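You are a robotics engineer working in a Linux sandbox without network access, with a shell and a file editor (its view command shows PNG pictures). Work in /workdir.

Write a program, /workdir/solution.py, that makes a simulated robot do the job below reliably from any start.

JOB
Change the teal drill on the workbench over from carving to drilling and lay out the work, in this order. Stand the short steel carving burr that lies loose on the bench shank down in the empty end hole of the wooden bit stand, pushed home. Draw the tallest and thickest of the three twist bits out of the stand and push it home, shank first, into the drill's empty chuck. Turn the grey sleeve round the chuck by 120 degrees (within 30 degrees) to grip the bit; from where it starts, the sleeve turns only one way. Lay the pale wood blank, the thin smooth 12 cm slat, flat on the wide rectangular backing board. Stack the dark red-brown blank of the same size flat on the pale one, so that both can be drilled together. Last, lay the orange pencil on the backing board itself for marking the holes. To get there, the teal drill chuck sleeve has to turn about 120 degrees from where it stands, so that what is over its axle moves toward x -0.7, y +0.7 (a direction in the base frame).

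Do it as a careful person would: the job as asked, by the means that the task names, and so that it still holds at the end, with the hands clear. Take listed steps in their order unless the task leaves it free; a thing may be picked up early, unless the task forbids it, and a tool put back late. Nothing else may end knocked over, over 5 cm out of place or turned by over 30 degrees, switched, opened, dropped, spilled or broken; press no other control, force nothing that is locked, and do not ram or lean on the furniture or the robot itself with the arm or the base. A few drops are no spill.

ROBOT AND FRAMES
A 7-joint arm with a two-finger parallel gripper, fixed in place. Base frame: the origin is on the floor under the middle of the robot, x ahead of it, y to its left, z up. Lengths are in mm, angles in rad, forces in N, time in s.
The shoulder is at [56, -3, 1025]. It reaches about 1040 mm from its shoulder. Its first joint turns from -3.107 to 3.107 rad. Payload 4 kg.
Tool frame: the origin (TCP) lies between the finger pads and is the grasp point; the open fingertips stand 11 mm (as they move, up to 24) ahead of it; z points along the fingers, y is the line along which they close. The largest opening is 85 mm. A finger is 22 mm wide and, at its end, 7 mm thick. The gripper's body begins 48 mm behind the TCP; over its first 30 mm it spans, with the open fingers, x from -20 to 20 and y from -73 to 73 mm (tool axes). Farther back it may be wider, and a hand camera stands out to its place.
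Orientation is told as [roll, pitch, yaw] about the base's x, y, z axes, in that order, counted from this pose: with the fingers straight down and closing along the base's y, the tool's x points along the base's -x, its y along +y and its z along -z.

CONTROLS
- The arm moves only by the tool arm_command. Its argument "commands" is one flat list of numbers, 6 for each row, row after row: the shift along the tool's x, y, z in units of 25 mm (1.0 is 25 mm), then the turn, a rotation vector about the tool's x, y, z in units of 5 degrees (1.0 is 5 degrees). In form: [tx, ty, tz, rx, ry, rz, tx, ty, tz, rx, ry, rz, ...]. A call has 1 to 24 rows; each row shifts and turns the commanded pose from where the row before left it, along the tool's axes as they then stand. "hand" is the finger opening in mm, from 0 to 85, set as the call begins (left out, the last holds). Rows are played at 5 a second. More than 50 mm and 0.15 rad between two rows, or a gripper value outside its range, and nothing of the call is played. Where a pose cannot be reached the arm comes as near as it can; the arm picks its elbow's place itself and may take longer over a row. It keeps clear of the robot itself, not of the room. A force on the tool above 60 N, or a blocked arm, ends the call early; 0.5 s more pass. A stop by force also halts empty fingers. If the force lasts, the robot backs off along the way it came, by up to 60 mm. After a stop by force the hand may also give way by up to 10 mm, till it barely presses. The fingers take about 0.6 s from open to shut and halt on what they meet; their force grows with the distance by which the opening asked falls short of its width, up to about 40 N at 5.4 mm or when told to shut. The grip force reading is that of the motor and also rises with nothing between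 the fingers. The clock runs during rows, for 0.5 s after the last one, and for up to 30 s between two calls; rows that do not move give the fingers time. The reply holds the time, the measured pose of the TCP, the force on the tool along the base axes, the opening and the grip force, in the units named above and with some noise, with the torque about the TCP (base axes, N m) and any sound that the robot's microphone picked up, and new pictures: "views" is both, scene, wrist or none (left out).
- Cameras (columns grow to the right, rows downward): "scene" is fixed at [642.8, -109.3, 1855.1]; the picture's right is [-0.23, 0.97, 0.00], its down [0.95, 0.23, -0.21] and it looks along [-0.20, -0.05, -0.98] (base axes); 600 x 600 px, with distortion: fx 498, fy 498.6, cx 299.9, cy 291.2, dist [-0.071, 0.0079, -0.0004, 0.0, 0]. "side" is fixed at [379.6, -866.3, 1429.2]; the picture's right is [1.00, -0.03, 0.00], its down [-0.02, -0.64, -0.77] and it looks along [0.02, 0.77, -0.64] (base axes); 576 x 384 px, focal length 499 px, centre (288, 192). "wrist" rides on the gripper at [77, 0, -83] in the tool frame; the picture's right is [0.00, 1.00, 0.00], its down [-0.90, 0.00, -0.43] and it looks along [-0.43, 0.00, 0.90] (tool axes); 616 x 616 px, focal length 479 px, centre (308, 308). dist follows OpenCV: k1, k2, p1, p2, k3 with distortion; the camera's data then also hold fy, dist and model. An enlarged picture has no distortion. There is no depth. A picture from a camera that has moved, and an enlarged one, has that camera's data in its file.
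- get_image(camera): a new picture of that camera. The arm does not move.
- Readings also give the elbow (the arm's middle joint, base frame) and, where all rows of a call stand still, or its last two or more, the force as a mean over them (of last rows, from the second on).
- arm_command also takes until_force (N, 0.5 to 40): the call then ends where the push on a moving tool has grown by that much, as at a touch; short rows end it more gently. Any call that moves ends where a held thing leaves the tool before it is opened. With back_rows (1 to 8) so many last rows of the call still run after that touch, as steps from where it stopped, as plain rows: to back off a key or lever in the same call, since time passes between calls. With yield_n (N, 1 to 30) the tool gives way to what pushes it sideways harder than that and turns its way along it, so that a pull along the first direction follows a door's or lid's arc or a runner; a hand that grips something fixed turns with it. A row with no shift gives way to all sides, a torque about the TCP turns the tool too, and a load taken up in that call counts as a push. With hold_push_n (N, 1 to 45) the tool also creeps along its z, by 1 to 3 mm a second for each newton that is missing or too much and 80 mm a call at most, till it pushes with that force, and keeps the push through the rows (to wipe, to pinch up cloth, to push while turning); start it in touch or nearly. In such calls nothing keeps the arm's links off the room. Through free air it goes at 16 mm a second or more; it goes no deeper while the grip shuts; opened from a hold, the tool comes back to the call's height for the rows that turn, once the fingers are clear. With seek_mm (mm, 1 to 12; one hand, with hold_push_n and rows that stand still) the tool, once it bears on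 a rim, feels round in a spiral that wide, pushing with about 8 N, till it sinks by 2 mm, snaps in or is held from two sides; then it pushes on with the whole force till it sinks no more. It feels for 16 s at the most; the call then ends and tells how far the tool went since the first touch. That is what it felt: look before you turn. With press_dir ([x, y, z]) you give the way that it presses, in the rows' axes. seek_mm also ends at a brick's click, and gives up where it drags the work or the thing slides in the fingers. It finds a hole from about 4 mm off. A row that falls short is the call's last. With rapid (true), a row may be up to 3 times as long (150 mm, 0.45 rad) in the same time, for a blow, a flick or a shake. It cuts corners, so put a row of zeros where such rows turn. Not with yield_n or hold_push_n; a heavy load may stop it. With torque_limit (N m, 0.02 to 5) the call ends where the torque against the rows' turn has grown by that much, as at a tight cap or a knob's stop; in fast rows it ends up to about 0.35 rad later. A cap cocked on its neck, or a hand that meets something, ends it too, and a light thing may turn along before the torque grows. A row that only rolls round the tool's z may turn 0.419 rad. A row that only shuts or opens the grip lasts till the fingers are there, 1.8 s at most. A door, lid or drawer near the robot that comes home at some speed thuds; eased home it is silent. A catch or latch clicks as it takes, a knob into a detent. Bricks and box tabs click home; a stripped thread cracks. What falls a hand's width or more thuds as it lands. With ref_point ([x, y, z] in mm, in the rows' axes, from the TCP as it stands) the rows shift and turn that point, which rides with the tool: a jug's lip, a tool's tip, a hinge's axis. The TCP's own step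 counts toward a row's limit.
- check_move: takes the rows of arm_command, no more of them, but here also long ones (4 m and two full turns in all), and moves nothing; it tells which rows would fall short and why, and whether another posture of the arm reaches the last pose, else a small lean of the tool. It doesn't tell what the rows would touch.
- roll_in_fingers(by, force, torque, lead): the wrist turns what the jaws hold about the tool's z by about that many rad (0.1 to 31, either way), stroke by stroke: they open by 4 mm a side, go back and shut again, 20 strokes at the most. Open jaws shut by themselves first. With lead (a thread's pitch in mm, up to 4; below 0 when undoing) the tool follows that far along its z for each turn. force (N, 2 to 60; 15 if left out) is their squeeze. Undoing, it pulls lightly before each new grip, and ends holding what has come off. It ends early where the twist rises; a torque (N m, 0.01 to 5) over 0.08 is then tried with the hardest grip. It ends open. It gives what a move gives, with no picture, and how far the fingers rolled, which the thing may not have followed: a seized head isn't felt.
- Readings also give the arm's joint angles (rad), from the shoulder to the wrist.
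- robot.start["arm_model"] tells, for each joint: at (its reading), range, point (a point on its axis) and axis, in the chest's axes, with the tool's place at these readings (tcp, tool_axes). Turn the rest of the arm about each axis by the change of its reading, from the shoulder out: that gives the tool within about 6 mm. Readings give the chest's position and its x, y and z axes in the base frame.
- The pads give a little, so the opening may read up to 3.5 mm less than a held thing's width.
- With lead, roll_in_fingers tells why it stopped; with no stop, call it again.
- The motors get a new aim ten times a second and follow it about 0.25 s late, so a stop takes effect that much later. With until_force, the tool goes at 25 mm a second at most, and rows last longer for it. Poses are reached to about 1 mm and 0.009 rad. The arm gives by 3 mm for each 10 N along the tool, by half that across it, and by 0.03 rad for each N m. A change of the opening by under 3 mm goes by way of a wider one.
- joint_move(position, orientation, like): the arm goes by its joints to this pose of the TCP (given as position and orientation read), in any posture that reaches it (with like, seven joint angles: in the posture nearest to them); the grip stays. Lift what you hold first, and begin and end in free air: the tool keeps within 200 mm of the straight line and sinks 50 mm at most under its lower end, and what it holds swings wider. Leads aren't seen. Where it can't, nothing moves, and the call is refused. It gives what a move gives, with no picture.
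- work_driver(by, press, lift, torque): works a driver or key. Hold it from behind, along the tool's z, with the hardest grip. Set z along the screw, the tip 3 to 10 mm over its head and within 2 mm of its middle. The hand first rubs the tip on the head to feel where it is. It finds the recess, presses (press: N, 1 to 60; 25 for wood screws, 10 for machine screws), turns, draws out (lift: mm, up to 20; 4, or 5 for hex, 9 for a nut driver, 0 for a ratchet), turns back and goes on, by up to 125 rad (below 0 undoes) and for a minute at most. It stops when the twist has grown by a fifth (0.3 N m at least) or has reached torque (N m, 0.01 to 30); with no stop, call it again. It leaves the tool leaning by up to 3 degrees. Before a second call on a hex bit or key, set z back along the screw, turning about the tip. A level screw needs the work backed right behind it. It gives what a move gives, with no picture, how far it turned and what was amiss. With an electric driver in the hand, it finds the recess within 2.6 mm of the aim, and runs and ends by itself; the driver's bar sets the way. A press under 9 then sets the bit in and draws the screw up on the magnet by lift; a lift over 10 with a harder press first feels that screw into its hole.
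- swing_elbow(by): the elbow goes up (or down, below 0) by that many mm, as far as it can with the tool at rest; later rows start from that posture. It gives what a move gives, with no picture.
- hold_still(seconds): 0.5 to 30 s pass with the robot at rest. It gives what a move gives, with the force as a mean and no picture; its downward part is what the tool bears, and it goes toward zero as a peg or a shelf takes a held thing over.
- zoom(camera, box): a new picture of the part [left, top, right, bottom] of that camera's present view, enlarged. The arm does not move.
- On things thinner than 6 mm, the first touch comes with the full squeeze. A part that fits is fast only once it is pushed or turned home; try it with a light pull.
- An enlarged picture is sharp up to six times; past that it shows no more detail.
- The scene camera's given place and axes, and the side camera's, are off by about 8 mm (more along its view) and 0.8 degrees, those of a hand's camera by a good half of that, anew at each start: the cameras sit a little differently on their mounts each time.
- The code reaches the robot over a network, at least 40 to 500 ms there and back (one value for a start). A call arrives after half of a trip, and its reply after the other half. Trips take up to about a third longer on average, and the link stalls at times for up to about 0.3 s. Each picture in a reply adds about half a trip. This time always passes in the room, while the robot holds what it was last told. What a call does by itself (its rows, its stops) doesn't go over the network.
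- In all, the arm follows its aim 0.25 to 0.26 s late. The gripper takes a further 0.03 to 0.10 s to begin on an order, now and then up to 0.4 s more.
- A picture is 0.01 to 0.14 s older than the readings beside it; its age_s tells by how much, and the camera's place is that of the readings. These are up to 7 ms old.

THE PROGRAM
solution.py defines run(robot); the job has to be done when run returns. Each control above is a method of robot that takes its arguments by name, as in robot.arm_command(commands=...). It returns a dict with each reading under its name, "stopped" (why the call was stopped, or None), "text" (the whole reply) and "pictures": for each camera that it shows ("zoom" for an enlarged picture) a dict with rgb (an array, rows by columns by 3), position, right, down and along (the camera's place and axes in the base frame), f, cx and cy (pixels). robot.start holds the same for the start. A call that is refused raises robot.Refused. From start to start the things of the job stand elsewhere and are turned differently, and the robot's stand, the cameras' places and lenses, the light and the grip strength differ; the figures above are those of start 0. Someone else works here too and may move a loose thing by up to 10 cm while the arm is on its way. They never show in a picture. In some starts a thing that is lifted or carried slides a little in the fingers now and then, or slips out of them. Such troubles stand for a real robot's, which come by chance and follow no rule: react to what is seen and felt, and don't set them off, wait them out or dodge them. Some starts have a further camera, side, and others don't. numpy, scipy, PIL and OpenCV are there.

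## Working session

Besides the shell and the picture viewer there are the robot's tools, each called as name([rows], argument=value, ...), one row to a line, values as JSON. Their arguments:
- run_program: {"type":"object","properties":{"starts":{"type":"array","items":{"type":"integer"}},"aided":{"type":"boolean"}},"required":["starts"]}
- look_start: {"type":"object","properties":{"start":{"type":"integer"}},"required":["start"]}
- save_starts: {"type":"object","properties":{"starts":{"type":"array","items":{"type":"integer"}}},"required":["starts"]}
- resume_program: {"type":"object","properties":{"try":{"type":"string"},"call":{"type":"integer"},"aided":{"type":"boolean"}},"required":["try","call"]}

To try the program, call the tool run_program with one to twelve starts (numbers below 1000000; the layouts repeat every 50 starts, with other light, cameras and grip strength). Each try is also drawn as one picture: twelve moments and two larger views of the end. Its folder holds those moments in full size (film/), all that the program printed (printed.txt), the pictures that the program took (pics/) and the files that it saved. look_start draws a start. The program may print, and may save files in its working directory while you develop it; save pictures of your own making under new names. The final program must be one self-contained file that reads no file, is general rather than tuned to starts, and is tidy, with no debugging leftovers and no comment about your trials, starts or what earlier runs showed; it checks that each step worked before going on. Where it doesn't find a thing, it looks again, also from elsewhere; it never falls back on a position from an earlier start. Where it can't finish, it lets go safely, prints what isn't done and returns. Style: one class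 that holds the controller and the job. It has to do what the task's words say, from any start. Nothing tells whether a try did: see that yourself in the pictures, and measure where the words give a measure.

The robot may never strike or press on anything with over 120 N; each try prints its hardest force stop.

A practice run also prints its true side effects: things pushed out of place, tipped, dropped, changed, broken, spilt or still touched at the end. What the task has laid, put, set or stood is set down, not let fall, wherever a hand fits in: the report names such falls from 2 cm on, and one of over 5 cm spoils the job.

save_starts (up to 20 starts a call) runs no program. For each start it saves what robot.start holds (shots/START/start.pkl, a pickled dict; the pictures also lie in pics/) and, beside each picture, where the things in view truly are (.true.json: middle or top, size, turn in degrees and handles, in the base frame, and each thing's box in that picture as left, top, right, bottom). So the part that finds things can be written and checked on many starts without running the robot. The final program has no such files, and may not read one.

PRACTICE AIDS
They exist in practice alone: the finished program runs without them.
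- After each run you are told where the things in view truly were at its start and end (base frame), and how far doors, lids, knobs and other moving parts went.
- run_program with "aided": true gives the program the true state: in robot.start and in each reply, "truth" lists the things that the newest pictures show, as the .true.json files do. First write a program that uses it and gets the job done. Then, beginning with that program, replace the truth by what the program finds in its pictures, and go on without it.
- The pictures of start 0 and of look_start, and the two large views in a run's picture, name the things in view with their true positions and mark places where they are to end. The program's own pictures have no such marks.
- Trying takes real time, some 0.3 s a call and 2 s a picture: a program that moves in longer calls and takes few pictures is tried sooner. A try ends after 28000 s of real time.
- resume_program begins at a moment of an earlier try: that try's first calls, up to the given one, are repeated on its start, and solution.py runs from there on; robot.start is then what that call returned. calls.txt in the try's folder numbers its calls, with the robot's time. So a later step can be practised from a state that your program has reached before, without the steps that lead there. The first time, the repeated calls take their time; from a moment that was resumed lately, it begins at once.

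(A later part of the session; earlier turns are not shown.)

resume_program(try="016_start8", call=206, aided=true)

```text
start 8: the program crashed; ended at 738 s after 219 calls; force stops 0; side effects: none; picture: runs/019_start8/film.png
truly, at the start (base frame, mm): carving burr middle [90.0, -354.0, 803.0], turned 28.0 degrees; fourth stand hole top [188.0, -430.0, 808.0], turned -90.0 degrees; thick drill bit middle [216.0, -430.0, 857.0], turned 180.0 degrees; teal drill chuck mouth top [54.0, -554.0, 835.0], turned 89.0 degrees; teal drill chuck sleeve middle [41.0, -554.0, 835.0], turned to 0.0 degrees (shut 0.0, open 240.0); pale wood blank middle [532.0, -407.0, 809.0], turned -135.0 degrees; backing board top [500.0, -560.0, 822.0], turned -90.0 degrees; dark wood blank middle [653.0, -263.0, 809.0], turned -89.0 degrees; orange pencil middle [701.0, -400.0, 803.0], turned -145.0 degrees; medium drill bit middle [244.0, -430.0, 852.0], turned -180.0 degrees; thin drill bit middle [272.0, -430.0, 847.0], turned 180.0 degrees; wooden bit stand middle [230.0, -430.0, 817.0], turned 180.0 degrees; teal drill chuck middle [51.0, -554.0, 835.0], turned to 0.0 degrees (shut 0.0, open 360.0); teal drill middle [-97.0, -630.0, 827.0], turned 0.0 degrees; teal drill direction switch middle [-130.0, -596.0, 827.0], slid to -0.0 (shut 0.0, open 6.0)
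truly, at the end (base frame, mm): carving burr middle [90.0, -354.0, 803.0], turned 28.0 degrees; fourth stand hole top [188.0, -430.0, 808.0], turned -90.0 degrees; thick drill bit middle [216.0, -430.0, 857.0], turned 180.0 degrees; teal drill chuck mouth top [54.0, -554.0, 835.0], turned 89.0 degrees; teal drill chuck sleeve middle [41.0, -554.0, 835.0], turned to 0.0 degrees (shut 0.0, open 240.0); pale wood blank middle [400.0, -541.0, 831.0], turned 180.0 degrees; backing board top [500.0, -560.0, 822.0], turned -90.0 degrees; dark wood blank middle [398.0, -541.0, 849.0], turned -180.0 degrees; orange pencil middle [701.0, -400.0, 803.0], turned -145.0 degrees; wood paring middle [830.0, -510.0, 802.0], turned -30.0 degrees; left bench drawer middle [690.0, -432.0, 656.0], slid to 0.0 (shut 0.0, open 360.0); flat screwdriver middle [690.0, -397.0, 643.0], turned -180.0 degrees; vice jaw middle [930.0, -340.0, 849.0], slid to 0.0 (shut -30.0, open 15.0); backing board middle [500.0, -560.0, 811.0], turned -180.0 degrees; wood paring middle [610.0, -665.0, 802.0], turned 10.0 degrees; vice screw bar middle [930.0, -209.0, 850.0], turned to 0.0 degrees (shut -2700.0, open 1350.0)
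truly, parts that move: teal drill chuck sleeve turns from 0 (shut) to 240 (open) degrees: 0 at the start, 0 to 0 on the way, 0 at the end; teal drill chuck turns from 0 (shut) to 360 (open) degrees: 0 at the start, 0 to 0 on the way, 0 at the end; teal drill direction switch slides from 0 (shut) to 6 (open) mm: -0 at the start, -0 to -0 on the way, -0 at the end; middle bench drawer slides from 0 (shut) to 360 (open) mm: 0 at the start, 0 to 0 on the way, 0 at the end; teal drill trigger slides from 0 (shut) to 9 (open) mm: -0 at the start, -0 to -0 on the way, -0 at the end; teal drill lock button slides from 0 (shut) to 4 (open) mm: -0 at the start, -0 to -0 on the way, -0 at the end; vice jaw slides from -30 (shut) to 15 (open) mm: 0 at the start, 0 to 0 on the way, 0 at the end; vice screw bar turns from -2700 (shut) to 1350 (open) degrees: 0 at the start, 0 to 0 on the way, 0 at the end
calls 218 cpu 38
Traceback (most recent call last):
  File "solution.py", line 1290, in run
    try: me.run()
         ~~~~~~^^
  File "solution.py", line 1306, in run
    s.fetch('pencil',[(0,spot)]); pose=s.lay([(0,spot)])
    ~~~~~~~^^^^^^^^^^^^^^^^^^^^^
  File "solution.py", line 1002, in fetch
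    self.take(name, lambda seat: self.layings(name, seat, spots))
    ~~~~~~~~~^^^^^^^^^^^^^^^^^^^^^^^^^^^^^^^^^^^^^^^^^^^^^^^^^^^^
  File "solution.py", line 914, in take
    self.close_on(name, seat)
    ~~~~~~~~~~~~~^^^^^^^^^^^^
  File "solution.py", line 920, in close_on
    raise RuntimeError(f"the fingers missed the {name}")
RuntimeError: the fingers missed the pencil
```

```bash
cd /workdir; grep -E "^(SETB|MEAS|FOUND|WATCH|LOAD|STEP|  fit (dark)|  search (dark))" runs/019_start8/diag.txt | cut -c1-150 | sed -n '6,60p'
```

```text
FOUND board [ 647.1 -349.7  822. ] [147.5 210.   11. ] yaw 0.1 tilt 0 (#71)
FOUND board [ 500.4 -559.3  823.1] [ 0.4  0.7 12.1] yaw 0.1 tilt 0 (#86)
FOUND pale blank [ 403.3 -540.2  840. ] [ 1.3 -0.2  0. ] yaw 0.6 tilt 0 (#90)
FOUND pale blank [ 403.2 -540.1  840. ] [ 1.2 -0.1  0. ] yaw 0.5 tilt 0 (#93)
MEASURED pale blank [ 0.7 -0.2 -0.8] yaw 0.5 tilt 0 (#117)
WATCH pale blank [ 0.8 -0.5 -0.8] yaw 0.8 tilt 0 (#121)
WATCH pale blank [ 0.6 -0.2 -0.8] yaw 1.0 tilt 0 (#123)
LOAD pale blank was [ 0.6 -0.4  0.3] yaw 0.2 tilt 1 (#130) NOW [ 0.4 -0.4 -0.1] yaw 0.4 tilt 1 (#130)
FOUND pale blank [ 399.7 -541.   841.1] [-0.3 -0.   1.1] yaw 0.1 tilt 0 (#139)
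  search dark blank wrist [(0.83, [437.0, -465.0])] 0s
  fit dark blank 1 (5.0, 4.0, 0.0, 0.0, 0.0, 3.0) 0.71 moved [-0.6  1.1  0. ] [0.  0.  0.4]
FOUND dark blank [ 435.8 -465.7  819.1] [ -1.7  -0.8 -18.9] yaw 0.7 tilt 20 (#143)
  search dark blank wrist [(0.87, [435.0, -467.0]), (0.15, [474.0, -431.0])] 0s
  fit dark blank 1 (5.0, 4.0, 0.0, 0.0, 0.0, 3.0) 0.73 moved [0.1 0.2 0. ] [ 0.   0.  -0.2]
FOUND dark blank [ 435.6 -465.6  819.1] [ -1.6  -0.5 -18.9] yaw 0.5 tilt 20 (#146)
  fit dark blank 5 (4.0, 4.0, 8.0, 12.0, 10.0, 2.0) 0.82 moved [ 4.4  0.1 18.4] [ 0.5 20.5 -0.1]
  fit dark blank 4 (1.0, 1.0, 2.2, 2.4, 2.0, 1.0) 0.80 moved [-0.   0.2 -0.1] [-0.5 -0.3 -0.1]
MEASURED dark blank [-0.4 -0.3 -0.2] yaw 0.4 tilt 20 (#170)
  fit dark blank 1 (0.5, 1.5, 1.0, 0.0, 0.0, 1.5) 0.83 moved [ 0.3 -0.1 -0.4] [-0.   0.   0.1]
WATCH dark blank [-0.2 -0.4 -0.1] yaw 0.5 tilt 20 (#177)
  fit dark blank 1 (0.5, 1.5, 1.0, 0.0, 0.0, 1.5) 0.81 moved [ 0.5  0.  -0.1] [-0.  -0.  -0.1]
WATCH dark blank [ 0.3 -0.3  0.1] yaw 0.4 tilt 20 (#179)
FOUND pale blank [ 400.1 -540.7  841.1] [0.1 0.3 1.1] yaw -0.2 tilt 0 (#189)
  fit dark blank 1 (2.0, 0.5, 1.0, 0.0, 0.5, 0.5) 0.82 moved [ 1.4 -0.1 -0.7] [-0.  -0.4  0. ]
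  fit dark blank 1 (4.0, 0.5, 6.0, 0.0, 1.5, 0.5) 0.82 moved [ 1.6 -0.1 -1.2] [ 0.  -0.7 -0. ]
LOAD dark blank was [ 0.1 -0.4  0.2] yaw 0.0 tilt 1 (#193) NOW [ 1.6 -0.5 -0.5] yaw 0.0 tilt 1 (#193)
  search dark blank wrist [(0.43, [393.0, -542.0])] 0s
  fit dark blank 1 (5.0, 4.0, 0.0, 0.0, 0.0, 3.0) 0.82 moved [-1.3 -0.4  0. ] [0. 0. 0.]
FOUND dark blank [ 398.5 -541.5  859.1] [ 0.5 -0.5  1.1] yaw 0.0 tilt 0 (#202)
FOUND pencil [ 705.1 -397.5  825.5] [-4.8  0.3 22.5] yaw -0.5 tilt 0 (#207)
WATCH pencil [-4.3  0.5 22.5] yaw -0.4 tilt 0 (#211)
WATCH pencil [-3.3  0.4 22.5] yaw -0.4 tilt 0 (#213)
```

```bash
cd /workdir; grep -E "^(FOUND (board|pencil)|  fit (board)|  search (board))" runs/019_start8/diag.txt | cut -c1-150 | head -24; echo; for f in runs/01[346]_*; do grep -m2 -E "search board" $f/diag.txt | sed -E 's/.*(scene|wrist) \[\(([0-9.]+),[^(]*(\(([0-9.]+))?.*/\1 \2 \4/' | tr '\n' ' '; grep -m1 "fit board" $f/diag.txt | sed -E 's/.*\) ([0-9.]+) moved.*/\1/'; done
```

```text
  search board scene [(0.43, [485.0, -567.0]), (0.38, [38.0, -729.0]), (0.37, [98.0, -729.0]), (0.37, [658.0, -289.0])] 1s
  search board scene [(0.43, [485.0, -567.0]), (0.39, [98.0, -729.0]), (0.39, [38.0, -729.0]), (0.38, [662.0, -289.0])] 1s
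  search board scene [(0.43, [485.0, -567.0]), (0.38, [38.0, -729.0]), (0.38, [-86.0, -353.0]), (0.38, [98.0, -729.0])] 2s
  search board wrist [(0.31, [499.0, -557.0]), (0.29, [643.0, -559.0]), (0.19, [539.0, -845.0]), (0.18, [443.0, -685.0])] 0s
  search board wrist [(0.39, [639.0, -357.0]), (0.38, [491.0, -561.0]), (0.34, [583.0, -357.0]), (0.3, [667.0, -565.0])] 0s
  fit board 1 (5.0, 4.0, 0.0, 0.0, 0.0, 3.0) 0.50 moved [0.  6.1 0. ] [0.  0.  0.2]
FOUND board [ 639.2 -351.2  822. ] [139.9 208.3  11. ] yaw 0.2 tilt 0 (#22)
FOUND pencil [ 700.7 -397.6  825.5] [-1.1 -2.1 22.5] yaw -0.2 tilt 0 (#28)
  search board wrist [(0.34, [497.0, -557.0]), (0.3, [665.0, -333.0]), (0.29, [641.0, -557.0]), (0.24, [581.0, -333.0])] 0s
  fit board 1 (5.0, 4.0, 0.0, 0.0, 0.0, 3.0) 0.22 moved [-4.5 13.4  0. ] [ 0.   0.  -0.1]
  search board scene [(0.43, [485.0, -568.0]), (0.4, [38.0, -730.0]), (0.39, [98.0, -730.0]), (0.36, [-86.0, -354.0])] 1s
  search board scene [(0.43, [485.0, -568.0]), (0.38, [38.0, -730.0]), (0.37, [90.0, -730.0]), (0.34, [66.0, -674.0])] 1s
  search board wrist [(0.38, [495.0, -562.0]), (0.35, [643.0, -350.0]), (0.3, [656.0, -565.0]), (0.25, [627.0, -478.0])] 0s
  fit board 1 (5.0, 4.0, 0.0, 0.0, 0.0, 3.0) 0.50 moved [7.9 1.5 0. ] [ 0.   0.  -0.1]
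FOUND board [ 647.1 -349.7  822. ] [147.5 210.   11. ] yaw 0.1 tilt 0 (#71)
  search board wrist [(0.34, [677.0, -284.0]), (0.32, [673.0, -336.0]), (0.28, [645.0, -556.0]), (0.25, [553.0, -284.0])] 0s
  fit board 1 (5.0, 4.0, 0.0, 0.0, 0.0, 3.0) 0.41 moved [30.9 12.6  0. ] [0.  0.  0.4]
  search board scene [(0.43, [485.0, -568.0]), (0.4, [38.0, -730.0]), (0.39, [98.0, -730.0]), (0.34, [658.0, -290.0])] 1s
  search board scene [(0.43, [485.0, -568.0]), (0.39, [38.0, -730.0]), (0.37, [90.0, -730.0]), (0.34, [86.0, -674.0])] 1s
  search board wrist [(0.4, [499.0, -558.0]), (0.31, [633.0, -565.0]), (0.22, [263.0, -698.0]), (0.19, [579.0, -561.0])] 0s
  fit board 1 (5.0, 4.0, 0.0, 0.0, 0.0, 3.0) 0.28 moved [-8.3 14.1  0. ] [ 0.  0. -1.]
  fit board 1 (5.0, 4.0, 0.0, 0.0, 0.0, 3.0) 0.51 moved [ 0.9 -1.8  0. ] [0.  0.  0.1]
FOUND board [ 500.4 -559.3  823.1] [ 0.4  0.7 12.1] yaw 0.1 tilt 0 (#86)
FOUND pencil [ 705.1 -397.5  825.5] [-4.8  0.3 22.5] yaw -0.5 tilt 0 (#207)

scene 0.94 0.54 wrist 0.58 0.26 0.74
scene 0.9 0.41 wrist 0.52 0.26 0.71
scene 0.81 0.38 wrist 0.58 0.24 0.77
scene 1.05 0.35 wrist 0.77 0.4 0.69
scene 0.88 0.37 wrist 0.94 0.3 0.73
scene 1.1 0.44 wrist 0.8 0.33 0.65
scene 0.97 0.3 wrist 0.65 0.41 0.68
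scene 0.88 0.39 wrist 0.78 0.35 0.73
scene 0.89 0.44 wrist 0.69 0.4 0.68
scene 0.68 0.4 wrist 0.59 0.25 0.71
scene 0.83 0.37 wrist 0.68 0.42 0.70
scene 1.04 0.41 wrist 0.66 0.41 0.69
scene 0.91 0.39 wrist 0.54 0.25 0.73
scene 0.92 0.37 wrist 0.69 0.28 0.78
scene 1.06 0.34 wrist 0.73 0.24 0.78
scene 1.1 0.41 wrist 0.62 0.34 0.73
scene 1.06 0.38 wrist 0.6 0.27 0.66
scene 1.03 0.4 wrist 0.69 0.27 0.74
scene 1.07 0.39 wrist 0.53 0.33 0.54
scene 0.95 0.41 wrist 0.59 0.28 0.54
scene 0.85 0.38 wrist 0.55 0.26 0.54
```

```bash
cd /workdir; ls; ls dev src; wc -l src/*; cat dev/build.sh; cat dev/sub.py
```

```text
dev
pics
runs
shots
solution.py
src
start0
dev:
base.py
build.sh
cal1.py
cal2.py
ctl.py
devbase.py
diag.py
drop.py
drop2.py
e1.py
e2.py
e3.py
e4.py
e5.py
e6.py
edge.py
find1.py
find2.py
find3.py
gt.py
ik.py
kin.py
knock.py
m.py
mock.py
mont.py
off.py
ortho.py
rec.py
scene_test.py
show.py
st1.py
st2.py
st3.py
st4.py
st5.py
st6.py
st7.py
sub.py
t1.py
t2.py
truth.py
w1.py
w2.py
w3.py

src:
00_head.py
05_things.py
10_motion.py
20_vision.py
25_looking.py
30_handling.py
40_job.py
   90 src/00_head.py
   90 src/05_things.py
  269 src/10_motion.py
  238 src/20_vision.py
  157 src/25_looking.py
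  173 src/30_handling.py
  199 src/40_job.py
 1216 total
#!/bin/bash
cd /workdir; cat src/*.py > solution.py
for f in "$@"; do cat dev/$f.py >> solution.py; done
python3 -c "import ast;ast.parse(open('solution.py').read())"; wc -l solution.py
def sub(f,a,b,n=1):
    s=open(f).read(); assert a in s,(f,a); open(f,'w').write(s.replace(a,b) if n==0 else s.replace(a,b,n))
H,T,M,V,L,D,J=['/workdir/src/'+x+'.py' for x in ('00_head','05_things','10_motion','20_vision','25_looking','30_handling','40_job')]
```

```bash
cd /workdir; cat src/00_head.py src/05_things.py src/10_motion.py
```

```text
"""Change a drill over from carving to drilling and lay out the work.

Lengths are in mm, angles in rad and forces in N, in the robot's base frame
unless a name says otherwise. A pose is a pair (position, rotation matrix).
A thing's x axis runs along it; a slab's pose is the middle of its top face.
"""
from contextlib import suppress
from itertools import product

import cv2
import numpy as np
from scipy import ndimage
from scipy.optimize import least_squares
from scipy.spatial.transform import Rotation

X, Y, Z = np.eye(3)
DEG = np.pi / 180


def unit(v):
    v = np.asarray(v, float)
    return v / np.linalg.norm(v, axis=-1, keepdims=True)


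def turn(rotvec):
    return Rotation.from_rotvec(rotvec).as_matrix()


def rotvec(matrix):
    return Rotation.from_matrix(matrix).as_rotvec()


def between(a, b):
    """The angle between two rotations."""
    return np.arccos(np.clip((np.trace(a.T @ b) - 1) / 2, -1, 1))


def heading(angle):
    return np.array([np.cos(angle), np.sin(angle), 0.0])


def bearing(v):
    return np.arctan2(v[1], v[0])


def level(v):
    """The horizontal direction of v."""
    return unit(v * [1, 1, 0])


def frame(z, x):
    """The rotation with this z axis and an x axis as near to x as can be."""
    z = unit(z)
    x = unit(x - z * (x @ z))
    return np.column_stack([x, np.cross(z, x), z])


def compose(outer, inner):
    return outer[0] + outer[1] @ inner[0], outer[1] @ inner[1]


def inverse(pose):
    return -pose[0] @ pose[1], pose[1].T


def along(pose, x):
    """The point at x on a thing's long axis."""
    return pose[0] + pose[1][:, 0] * x


def blur(layer, sigma):
    return cv2.GaussianBlur(layer, (0, 0), max(sigma, 0.01))


class DrillChangeover:
    """The arm's controller, what it sees, and the job."""

    # The hand, in the tool frame; balls are (x, y, z, radius).
    FINGERS_DOWN = np.diag([-1.0, 1.0, -1.0])
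    HAND_BALLS = np.array([[0, 35, 5, 22], [0, -35, 5, 22], [0, 52, -60, 22], [0, -52, -60, 22],
                           [0, 0, -65, 22], [77, 0, -90, 35], [0, 0, -105, 42], [55, 0, -175, 45],
                           [0, 0, -175, 48], [0, 0, -245, 48], [0, 0, -310, 58]], float)
    PAST_LOAD = unit([-0.2, 0.42, 1])       # a line of sight that a held thing leaves free
    PAD = 11.0              # half the width of a finger
    HEADROOM = 160.0        # of the hand over the bench while it travels
    SWIVELS = np.arange(-70, 71, 10) * DEG
    TRIES = 9               # for each step of the job
    # Where a rod feels for a hole: (in the plane of the jaws, across it) from where it should be.
    POKES = ((0, 0), (1.8, 0), (-1.8, 0), (0.9, 1.6), (-0.9, 1.6), (0.9, -1.6), (-0.9, -1.6), (3.6, 0),
             (-3.6, 0), (2.7, 1.6), (-2.7, 1.6), (2.7, -1.6), (-2.7, -1.6), (5.4, 0), (-5.4, 0))

    # Length, width and height of the things; the pencil's allows for a point at either end.
    SIZES = {"board": (360, 130, 22), "pale blank": (120, 45, 18), "dark blank": (120, 45, 18),
             "stand": (125, 50, 34), "pencil": (157, 7.6, 7), "burr": (52, 6, 6), "bit": (98, 6, 6),
             "drill": (160, 42, 70), "pale blank on edge": (120, 18, 45), "dark blank on edge": (120, 18, 45)}
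    SLABS = ("board", "stand", "pale blank", "dark blank", "pale blank on edge", "dark blank on edge")
    # Round things: their profile (place along, radius), and the rings that show on them.
    ROUNDS = {
        "burr": ([(-26, 3), (12, 3), (15, 3.3), (19, 2.8), (23, 1.4), (26, 0)], [(-26, 2.7), (12, 2.8)]),
        "bit": ([(-49, 3), (47, 3), (49, 0)], [(-49, 2.7), (-15, 3)]),
        "shank": ([(-49, 2.93), (-15, 2.93)], [(-49, 2.7), (-15, 3)]),
        "pencil": ([(-61.5, 3.8), (61.5, 3.8)], [(-61.5, 3.6), (61.5, 3.6)]),
        "drill": ([(-1, 21.5), (24, 21.5), (31, 21), (65, 21), (66, 17.2), (72, 17), (78, 15.8), (85, 10)],
                  [(38.7, 20.6), (55, 20.6)]),
    }
    HOLES, HOLE_RADIUS, HOLE_DEPTH = (-42, -14, 14, 42), 4.5, 26.0
    SLEEVE, CHUCK_MOUTH, CHUCK_DEPTH = 46.0, 90.0, 34.0
    SLEEVE_TURN = 120 * DEG

    # Brightness, redness and yellowness from red, green and blue.
    OPPONENTS = np.float32([[1 / 3, 1, 0], [1 / 3, -1, 1], [1 / 3, 0, -1]])
    # Usual value and spread of these, against the bench's wood, and of the roughness.
    COLOURS = {
        "bench": ((-0.03, 0, 0, 0.03), (0.25, 0.03, 0.03, 0.05)),
        "board": ((0.08, 0, 0.03, 0.02), (0.08, 0.03, 0.025, 0.03)),
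        "pale": ((0.21, 0.02, 0.08, 0.035), (0.12, 0.06, 0.04, 0.03)),
        "dark": ((-0.18, 0.14, 0.05, 0.025), (0.12, 0.03, 0.04, 0.03)),
        "stand": ((-0.19, 0.05, 0.06, 0.095), (0.15, 0.025, 0.03, 0.03)),
        "orange": ((0.05, 0.05, 0.25, 0.2), (0.2, 0.08, 0.09, 0.12)),
        "steel": ((-0.04, -0.065, -0.095, 0.21), (0.25, 0.03, 0.04, 0.1)),
        "sleeve": ((-0.35, -0.085, -0.115, 0.14), (0.15, 0.03, 0.04, 0.08)),
        "gearbox": ((0.25, -0.12, -0.16, 0.09), (0.2, 0.04, 0.05, 0.06)),
        "teal": ((-0.05, -0.14, -0.12, 0.12), (0.15, 0.04, 0.04, 0.06)),
    }
    # Things from above: the score of a good likeness, and their parts (length, width, colour).
    LOOKS = {
        "board": (0.7, [(120, 130, "board")] * 3),
        "pale blank": (0.65, [(40, 45, "pale")] * 3),
        "dark blank": (0.65, [(40, 45, "dark")] * 3),
        "pale blank on edge": (0.55, [(40, 18, "pale")] * 3),
        "dark blank on edge": (0.55, [(40, 18, "dark")] * 3),
        "stand": (0.62, [(42, 50, "stand")] * 3),
        "pencil": (0.6, [(44, 8, "orange")] * 3),
        "burr": (0.7, [(24, 6, "steel")] * 2),
        "bit": (0.7, [(32, 6, "steel")] * 3),
        "drill": (0.25, [(40, 74, "teal"), (40, 66, "gearbox"), (30, 44, "gearbox"), (36, 42, "sleeve"),
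                         (16, 31, "steel")]),
    }

    # The share of a thing's outline that a picture has to show.
    SURE = {"board": 0.45, "pale blank": 0.5, "dark blank": 0.5, "stand": 0.35, "pencil": 0.5, "burr": 0.38,
            "bit": 0.35, "drill": 0.35, "pale blank on edge": 0.62, "dark blank on edge": 0.62}
    # How far a held thing is off its seat, as a spread (see fit): as gripped, and after a slide.
    SLIDES = {
        "burr": ((3, 0.5, 0.5, 0, 1, 0.5), (6, 0.5, 3, 0, 7, 0.5)),
        "bit": ((0.7, 0.5, 0.5, 0, 4, 0.5), (6, 0.5, 4, 0, 7, 0.5)),
        "pale blank": ((2, 0.5, 1, 0, 0.5, 0.5), (4, 0.5, 6, 0, 1.5, 0.5)),
        "dark blank": ((2, 0.5, 1, 0, 0.5, 0.5), (4, 0.5, 6, 0, 1.5, 0.5)),
        "pencil": ((1, 0.5, 0.5, 0, 2, 1), (5, 0.5, 3, 0, 8, 3)),
    }

    # Ways to grip a lying thing: the sides that the camera may be on, the hand's pitch (camera up
    # above 0), the place along the thing, and the skew of the jaws. The best come first.
    GRIPS = {
        "burr": ((1,), (-15, -12, -9, -6, -20, -25), (-2,), (0,)),
        "bit": ((-1,), (10, 0, 20, 30, -10), (20, 32, 8), (0, 20, -20)),
        "pale blank": ((1, -1), (0, 15, 30, 45), (0, 20, -20), (0, 15, -15, 30, -30)),
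        "dark blank": ((1, -1), (0, 15, 30, 45), (0, 20, -20), (0, 15, -15, 30, -30)),
        "pencil": ((1, -1), (0, 15, 30, 45, 55), (0, 35, -35), (0, 15, -15, 30, -30, 45, -45)),
    }

    def __init__(self, robot):
        self.robot, self.now = robot, robot.start
        self.load_arm_model(robot.start)
        self.aim = self.p, self.R
        camera = robot.start["pictures"]["wrist"]
        self.lens, self.sight = (camera["position"] - self.p) @ self.R, camera["along"] @ self.R
        self.mount = np.zeros(6)    # how the hand camera is off its given seat
        self.bench = 800.0          # a workbench's height, measured anew with the camera's seat
        self.album = []             # the looks taken so far
        self.things = {}            # the poses of the things that stand or lie
        self.bulk = {"drill": [((-110, 0, 0), (220, 80, 80))]}      # their further boxes (middle, size)
        self.last_seen = {}
        self.balked = []            # poses at which the hand met something
        self.hold(None)
        self.haven = None           # the hand's pose in which to put down what it holds
        self.at_hole = None         # the hand's pose in which the burr is in its hole
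        self.bit_hole = None        # the mouth of the hole in which the thick bit stood
        self.turned = 0.0           # the sleeve, so far
        self.setbacks = 0           # in the present step

    # ------------------------------------------------------------------ readings

    @property
    def p(self):
        return np.array(self.now["position"], float)

    @property
    def R(self):
        return Rotation.from_euler("xyz", self.now["orientation"]).as_matrix() @ self.FINGERS_DOWN

    @property
    def hand(self):
        return self.p, self.R

    @property
    def q(self):
        return np.array(self.now["joint angles"], float)

    @property
    def force(self):
        return np.array(self.now.get("mean force", self.now["contact_force"]), float)

    def hold(self, name, seat=None):
        """Keep in mind what the fingers hold, and its pose in the tool frame."""
        self.held, self.seat, self.load_balls = name, seat, np.zeros((0, 4))
        if name:
            length, width, _ = self.SIZES[name]
            self.load_balls = np.array([[*along(seat, x), width / 2] for x in (-length / 2, length / 2)])
            self.things.pop(name, None)

    def note(self, reply):
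        """Keep a reply's readings, and notice when the held thing is gone."""
        self.now, name = reply, self.held
        if name:
            self.last_seen[name] = compose(self.hand, self.seat)[0]
            if reply["width"] < 0.55 * self.SIZES[name][1] or "held thing left" in (reply["stopped"] or ""):
                self.aim = self.hand
                self.hold(None)
                raise InterruptedError(f"the {name} slipped out of the fingers")

    # ---------------------------------------------------------------- kinematics

    def load_arm_model(self, start):
        model = start["arm_model"]
        axes, origin = np.array(start["chest axes"]).T, np.array(start["chest position"])
        self.joint_zero, self.joint_range = np.array(model["at"]), np.array(model["range"])
        self.joint_points = np.array(model["point"]) @ axes.T + origin
        self.joint_axes = unit(np.array(model["axis"]) @ axes.T)
        self.model_tool = axes @ model["tcp"] + origin, axes @ np.array(model["tool_axes"]).T
        (tcp,), (self.upright,), (joints,) = self.forward(np.zeros((1, 7)))
        self.shoulder = np.r_[joints[0, :2], joints[1, 2]]
        self.links = np.diff([joints[1, 2], joints[3, 2], joints[5, 2], tcp[2]])

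    def forward(self, qs):
        """Tool positions, tool rotations and joint places for rows of joint angles."""
        R, t, joints = np.tile(np.eye(3), (len(qs), 1, 1)), np.zeros((len(qs), 3)), []
        for point, axis, angle in zip(self.joint_points, self.joint_axes, (qs - self.joint_zero).T):
            joints.append(R @ point + t)
            R = R @ turn(np.outer(angle, axis))
            t = joints[-1] - R @ point
        return R @ self.model_tool[0] + t, R @ self.model_tool[1], np.stack(joints, 1)

    def postures(self, p, R):
        """Joint angles for each swivel of the elbow; None if out of reach."""
        upper, fore, hand = self.links
        wrist = p - R[:, 2] * hand - self.shoulder
        span, way = np.linalg.norm(wrist), unit(wrist)
        bend = (span ** 2 - upper ** 2 - fore ** 2) / (2 * upper * fore)
        if abs(bend) > 0.97:
            return None
        along = (upper + fore * bend) * upper / span
        up = unit(Z - way * way[2])
        side = np.outer(np.cos(self.SWIVELS), up) + np.outer(np.sin(self.SWIVELS), np.cross(way, up))
        z = (along * way + np.sqrt(upper ** 2 - along ** 2) * side) / upper
        x = unit((wrist - z * upper) / fore - z * bend)
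        arm = np.stack([x, np.cross(z, x), z], -1)
        elbow = np.arccos(bend)
        rest = (arm @ turn(Y * elbow)).transpose(0, 2, 1) @ R @ self.upright.T

        def zyz(m):
            return np.stack([np.arctan2(m[:, 1, 2], m[:, 0, 2]), np.arccos(np.clip(m[:, 2, 2], -1, 1)),
                             np.arctan2(m[:, 2, 1], -m[:, 2, 0])], -1)

        return np.c_[zyz(arm) * [1, 1, -1], np.full(len(z), elbow), zyz(rest) * [-1, 1, -1]]

    def tip(self, opening):
        """How far the fingertips stand ahead of the TCP."""
        return np.interp(opening, [25, 55, 70, 85], [24, 20.2, 16.5, 11])

    def lowest(self, p, R):
        """Height of the lowest point of the hand and of what it carries."""
        balls = np.vstack([self.HAND_BALLS, self.load_balls])
        return p[..., 2] + (R[..., 2, :] @ balls[:, :3].T - balls[:, 3]).min(-1)

    def aloft(self, p, R):
        """The pose over this one in which the hand clears all that is on the bench."""
        p = p + Z * max(0.0, self.bench + self.HEADROOM - self.lowest(p, R))
        upper, fore, hand = self.links
        wrist = p - R[:, 2] * hand - self.shoulder
        flat = np.hypot(*wrist[:2])
        near, far = (np.sqrt(max((share * (upper + fore)) ** 2 - wrist[2] ** 2, 0)) for share in (0.48, 0.97))
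        return p + level(wrist) * (np.clip(flat, near, far) - flat), R

    def clash(self, p, R, opening):
        """A penalty for how near the hand comes to the bench and the known things on it."""
        fingers = [[x, side * (opening / 2 + y), self.tip(opening) - z, radius] for side in (1, -1)
                   for x, y, z, radius in ((7, 4, 5, 4), (-7, 4, 5, 4), (0, 12, 32, 12))]
        balls = np.vstack([fingers, self.HAND_BALLS[2:]])
        middles = p + balls[:, :3] @ R.T
        gaps = [(middles[:, 2] - self.bench - balls[:, 3])[len(fingers):].min()]
        for name, (place, axes) in self.things.items():
            body = -Z * self.SIZES[name][2] / 2 * (name in self.SLABS), self.SIZES[name]
            for middle, size in [body, *self.bulk.get(name, [])]:
                if place[2] + middle[2] + size[2] / 2 > middles[:, 2].min() - 4:
                    outside = np.abs((middles - place) @ axes - middle) - np.divide(size, 2)
                    gaps.append((np.linalg.norm(np.maximum(outside, 0), axis=1) - balls[:, 3]).min())
        return np.interp(gaps, [-20, 0, 3, 12], [60, 12, 2, 0]).sum()

    def rank(self, poses):
        """(cost, posture aloft) for ways to work through these poses, the easiest first."""
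        options = []
        for pose in [*poses[::-1], self.aloft(*poses[0])]:
            options.insert(0, self.postures(*pose))
            if options[0] is None:
                return []
        qs = np.array(options)
        margin = np.minimum(qs - self.joint_range[:, 0], self.joint_range[:, 1] - qs).min((0, 2))
        leap = np.abs(np.diff(qs, axis=0)).max((0, 2))
        p, R = poses[-1]
        near, far = (np.hypot(*(place - self.shoulder)[:2]) for place in (p, p - R[:, 2] * self.links[2]))
        balked = sum(np.linalg.norm(p - other[0]) < 60 and between(R, other[1]) < 0.3 for other in self.balked)
        cost = (20 * np.maximum(0, 0.35 - margin) + self.SWIVELS ** 2 + 6 * max(0, 0.65 - qs[..., 3].min())
                + 4 * np.maximum(0, 0.5 - np.abs(qs[..., 5]).min(0)) + 3 * np.maximum(0, leap - 1)
                + 0.25 * np.abs(qs[0] - self.q).max(1) + max(0, far - max(near + 60, 500)) / 40 + 4 * balked)
        return [(cost[i], qs[0, i]) for i in np.argsort(cost) if margin[i] > 0.06 and leap[i] < 2.5]

    def cheapest(self, plans):
        """Of (penalty, poses, ...) plans the one that suits the arm best, and its cost."""
        best, least = None, np.inf
        for plan in sorted(plans, key=lambda plan: plan[0]):
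            if plan[0] >= least:
                break
            for cost, _ in self.rank(plan[1])[:1]:
                if plan[0] + cost < least:
                    best, least = plan, plan[0] + cost
        return best, least

    def easiest(self, plans):
        plan, _ = self.cheapest(plans)
        if plan is None:
            raise RuntimeError("the arm cannot reach it")
        return plan[1:]

    # -------------------------------------------------------------------- motion

    def command(self, rows, **options):
        for first in range(0, len(rows), 24):
            chunk = np.ravel(rows[first:first + 24]).tolist()
            self.note(self.robot.arm_command(commands=chunk, **options))
            if self.now["stopped"]:
                break

    def move(self, p, R=None, step=35.0, rest=0, **options):
        """A straight move of the commanded pose. Tells whether it ran to its end."""
        p0, R0 = self.aim
        R = R0 if R is None else R
        shift, spin = p - p0, rotvec(R0.T @ R)
        count = max(1, int(np.ceil(max(np.linalg.norm(shift) / step, np.linalg.norm(spin) / 0.12))))
        rows = [np.r_[shift @ R0 @ turn(spin * i / count) / 25, spin / (5 * DEG)] / count for i in range(count)]
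        self.command(rows + [np.zeros(6)] * rest, **options)
        if not self.now["stopped"]:
            self.aim = p, R
        elif "until_force" in options and np.linalg.norm(shift) > 0:
            self.aim = p0 + unit(shift) * ((self.p - p0) @ unit(shift)), R
        else:
            self.aim = self.hand
        return not self.now["stopped"]

    def shift(self, by, **options):
        return self.move(self.aim[0] + by, **options)

    def settle(self, p, R=None, within=0.6):
        """Go to a pose and trim the command till the measured pose is there."""
        R = self.aim[1] if R is None else R
        self.move(p, R, step=20, rest=1)
        for _ in range(5):
            miss = p - self.p
            if np.linalg.norm(miss) < within or np.linalg.norm(self.aim[0] - p) > 5:
                break
            self.move(self.aim[0] + 0.7 * miss, turn(0.5 * rotvec(R @ self.R.T)) @ self.aim[1], rest=1)

    def feel(self, by, force, step=0.8):
        """Creep on till something is touched. Tells whether it was."""
        return not self.shift(by, step=step, until_force=force)

    def grip(self, opening):
        """Set the fingers' opening and return the width that they reach."""
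        self.shift(np.zeros(3), rest=3, hand=float(opening))
        return self.now["width"]

    def rise(self):
        p, R = self.aloft(*self.aim)
        if np.linalg.norm(p - self.aim[0]) > 5:
            self.move(p, R)

    def joint_path(self, goal):
        """Postures that lead to the goal with the hand high, or None."""
        start = self.q
        for lift in (0.0, 0.2, 0.4, 0.6, 0.8):
            share = np.linspace(0, 1, 41)[:, None]
            path = start + share * (goal - start)
            arch = lift * np.sin(np.pi * share[:, 0]) ** 0.7
            path[:, 1] -= arch * 0.6
            path[:, 3] = np.maximum(path[:, 3] - arch * 0.4, 0.2)
            p, R, _ = self.forward(path)
            low = self.lowest(p, R)
            if low.min() > min(self.bench + self.HEADROOM, low[0], low[-1]) - 25:
                return path
        return None

    def follow(self, path, p, R):
        """Go along a joint path to the pose at its end, in legs that are nearly straight."""
        places, turns, _ = self.forward(path)
        first, last = 0, len(path) - 1
        farthest = last
        while first < last:
            for end in range(farthest, first, -1):
                share = np.linspace(0, 1, end - first + 1)[:, None]
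                direct = self.forward(path[first] + share * (path[end] - path[first]))[0]
                chord = places[first] + share * (places[end] - places[first])
                if (np.abs(direct - places[first:end + 1]).max() < 20
                        and np.linalg.norm(direct - chord, axis=1).max() < 130
                        and direct[:, 2].min() > chord[:, 2].min() - 25):
                    break
            pose = (p, R) if end == last else (places[end], turns[end])
            angles = Rotation.from_matrix(pose[1] @ self.FINGERS_DOWN).as_euler("xyz")
            try:
                self.note(self.robot.joint_move(position=pose[0].tolist(), orientation=angles.tolist(),
                                                like=path[end].tolist()))
            except self.robot.Refused:
                if end - first < 3:
                    return False
                farthest = (first + end) // 2
                continue
            if self.now["stopped"]:
                self.aim = self.hand
                return False
            self.aim, first, farthest = pose, end, last
        return True

    def travel(self, poses):
        """Cross the bench aloft to over the first pose, in a posture that suits them all."""
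        self.rise()
        for _, goal in self.rank(poses)[:8]:
            path = self.joint_path(goal)
            if path is not None and self.follow(path, *self.aloft(*poses[0])):
                return
        self.balked.append(poses[-1])
        raise RuntimeError("the arm finds no way there")

    def approach(self, poses):
        """Go to the first of these poses, the last of the way ready to stop at a touch."""
        p, R = poses[0]
        if np.linalg.norm(p - self.aim[0]) > 50 or between(R, self.aim[1]) > 0.4:
            self.travel(poses)
        if not self.move(p, R, step=10, until_force=7.0):
            self.balked.append(poses[-1])
            raise RuntimeError("something is in the hand's way")
```

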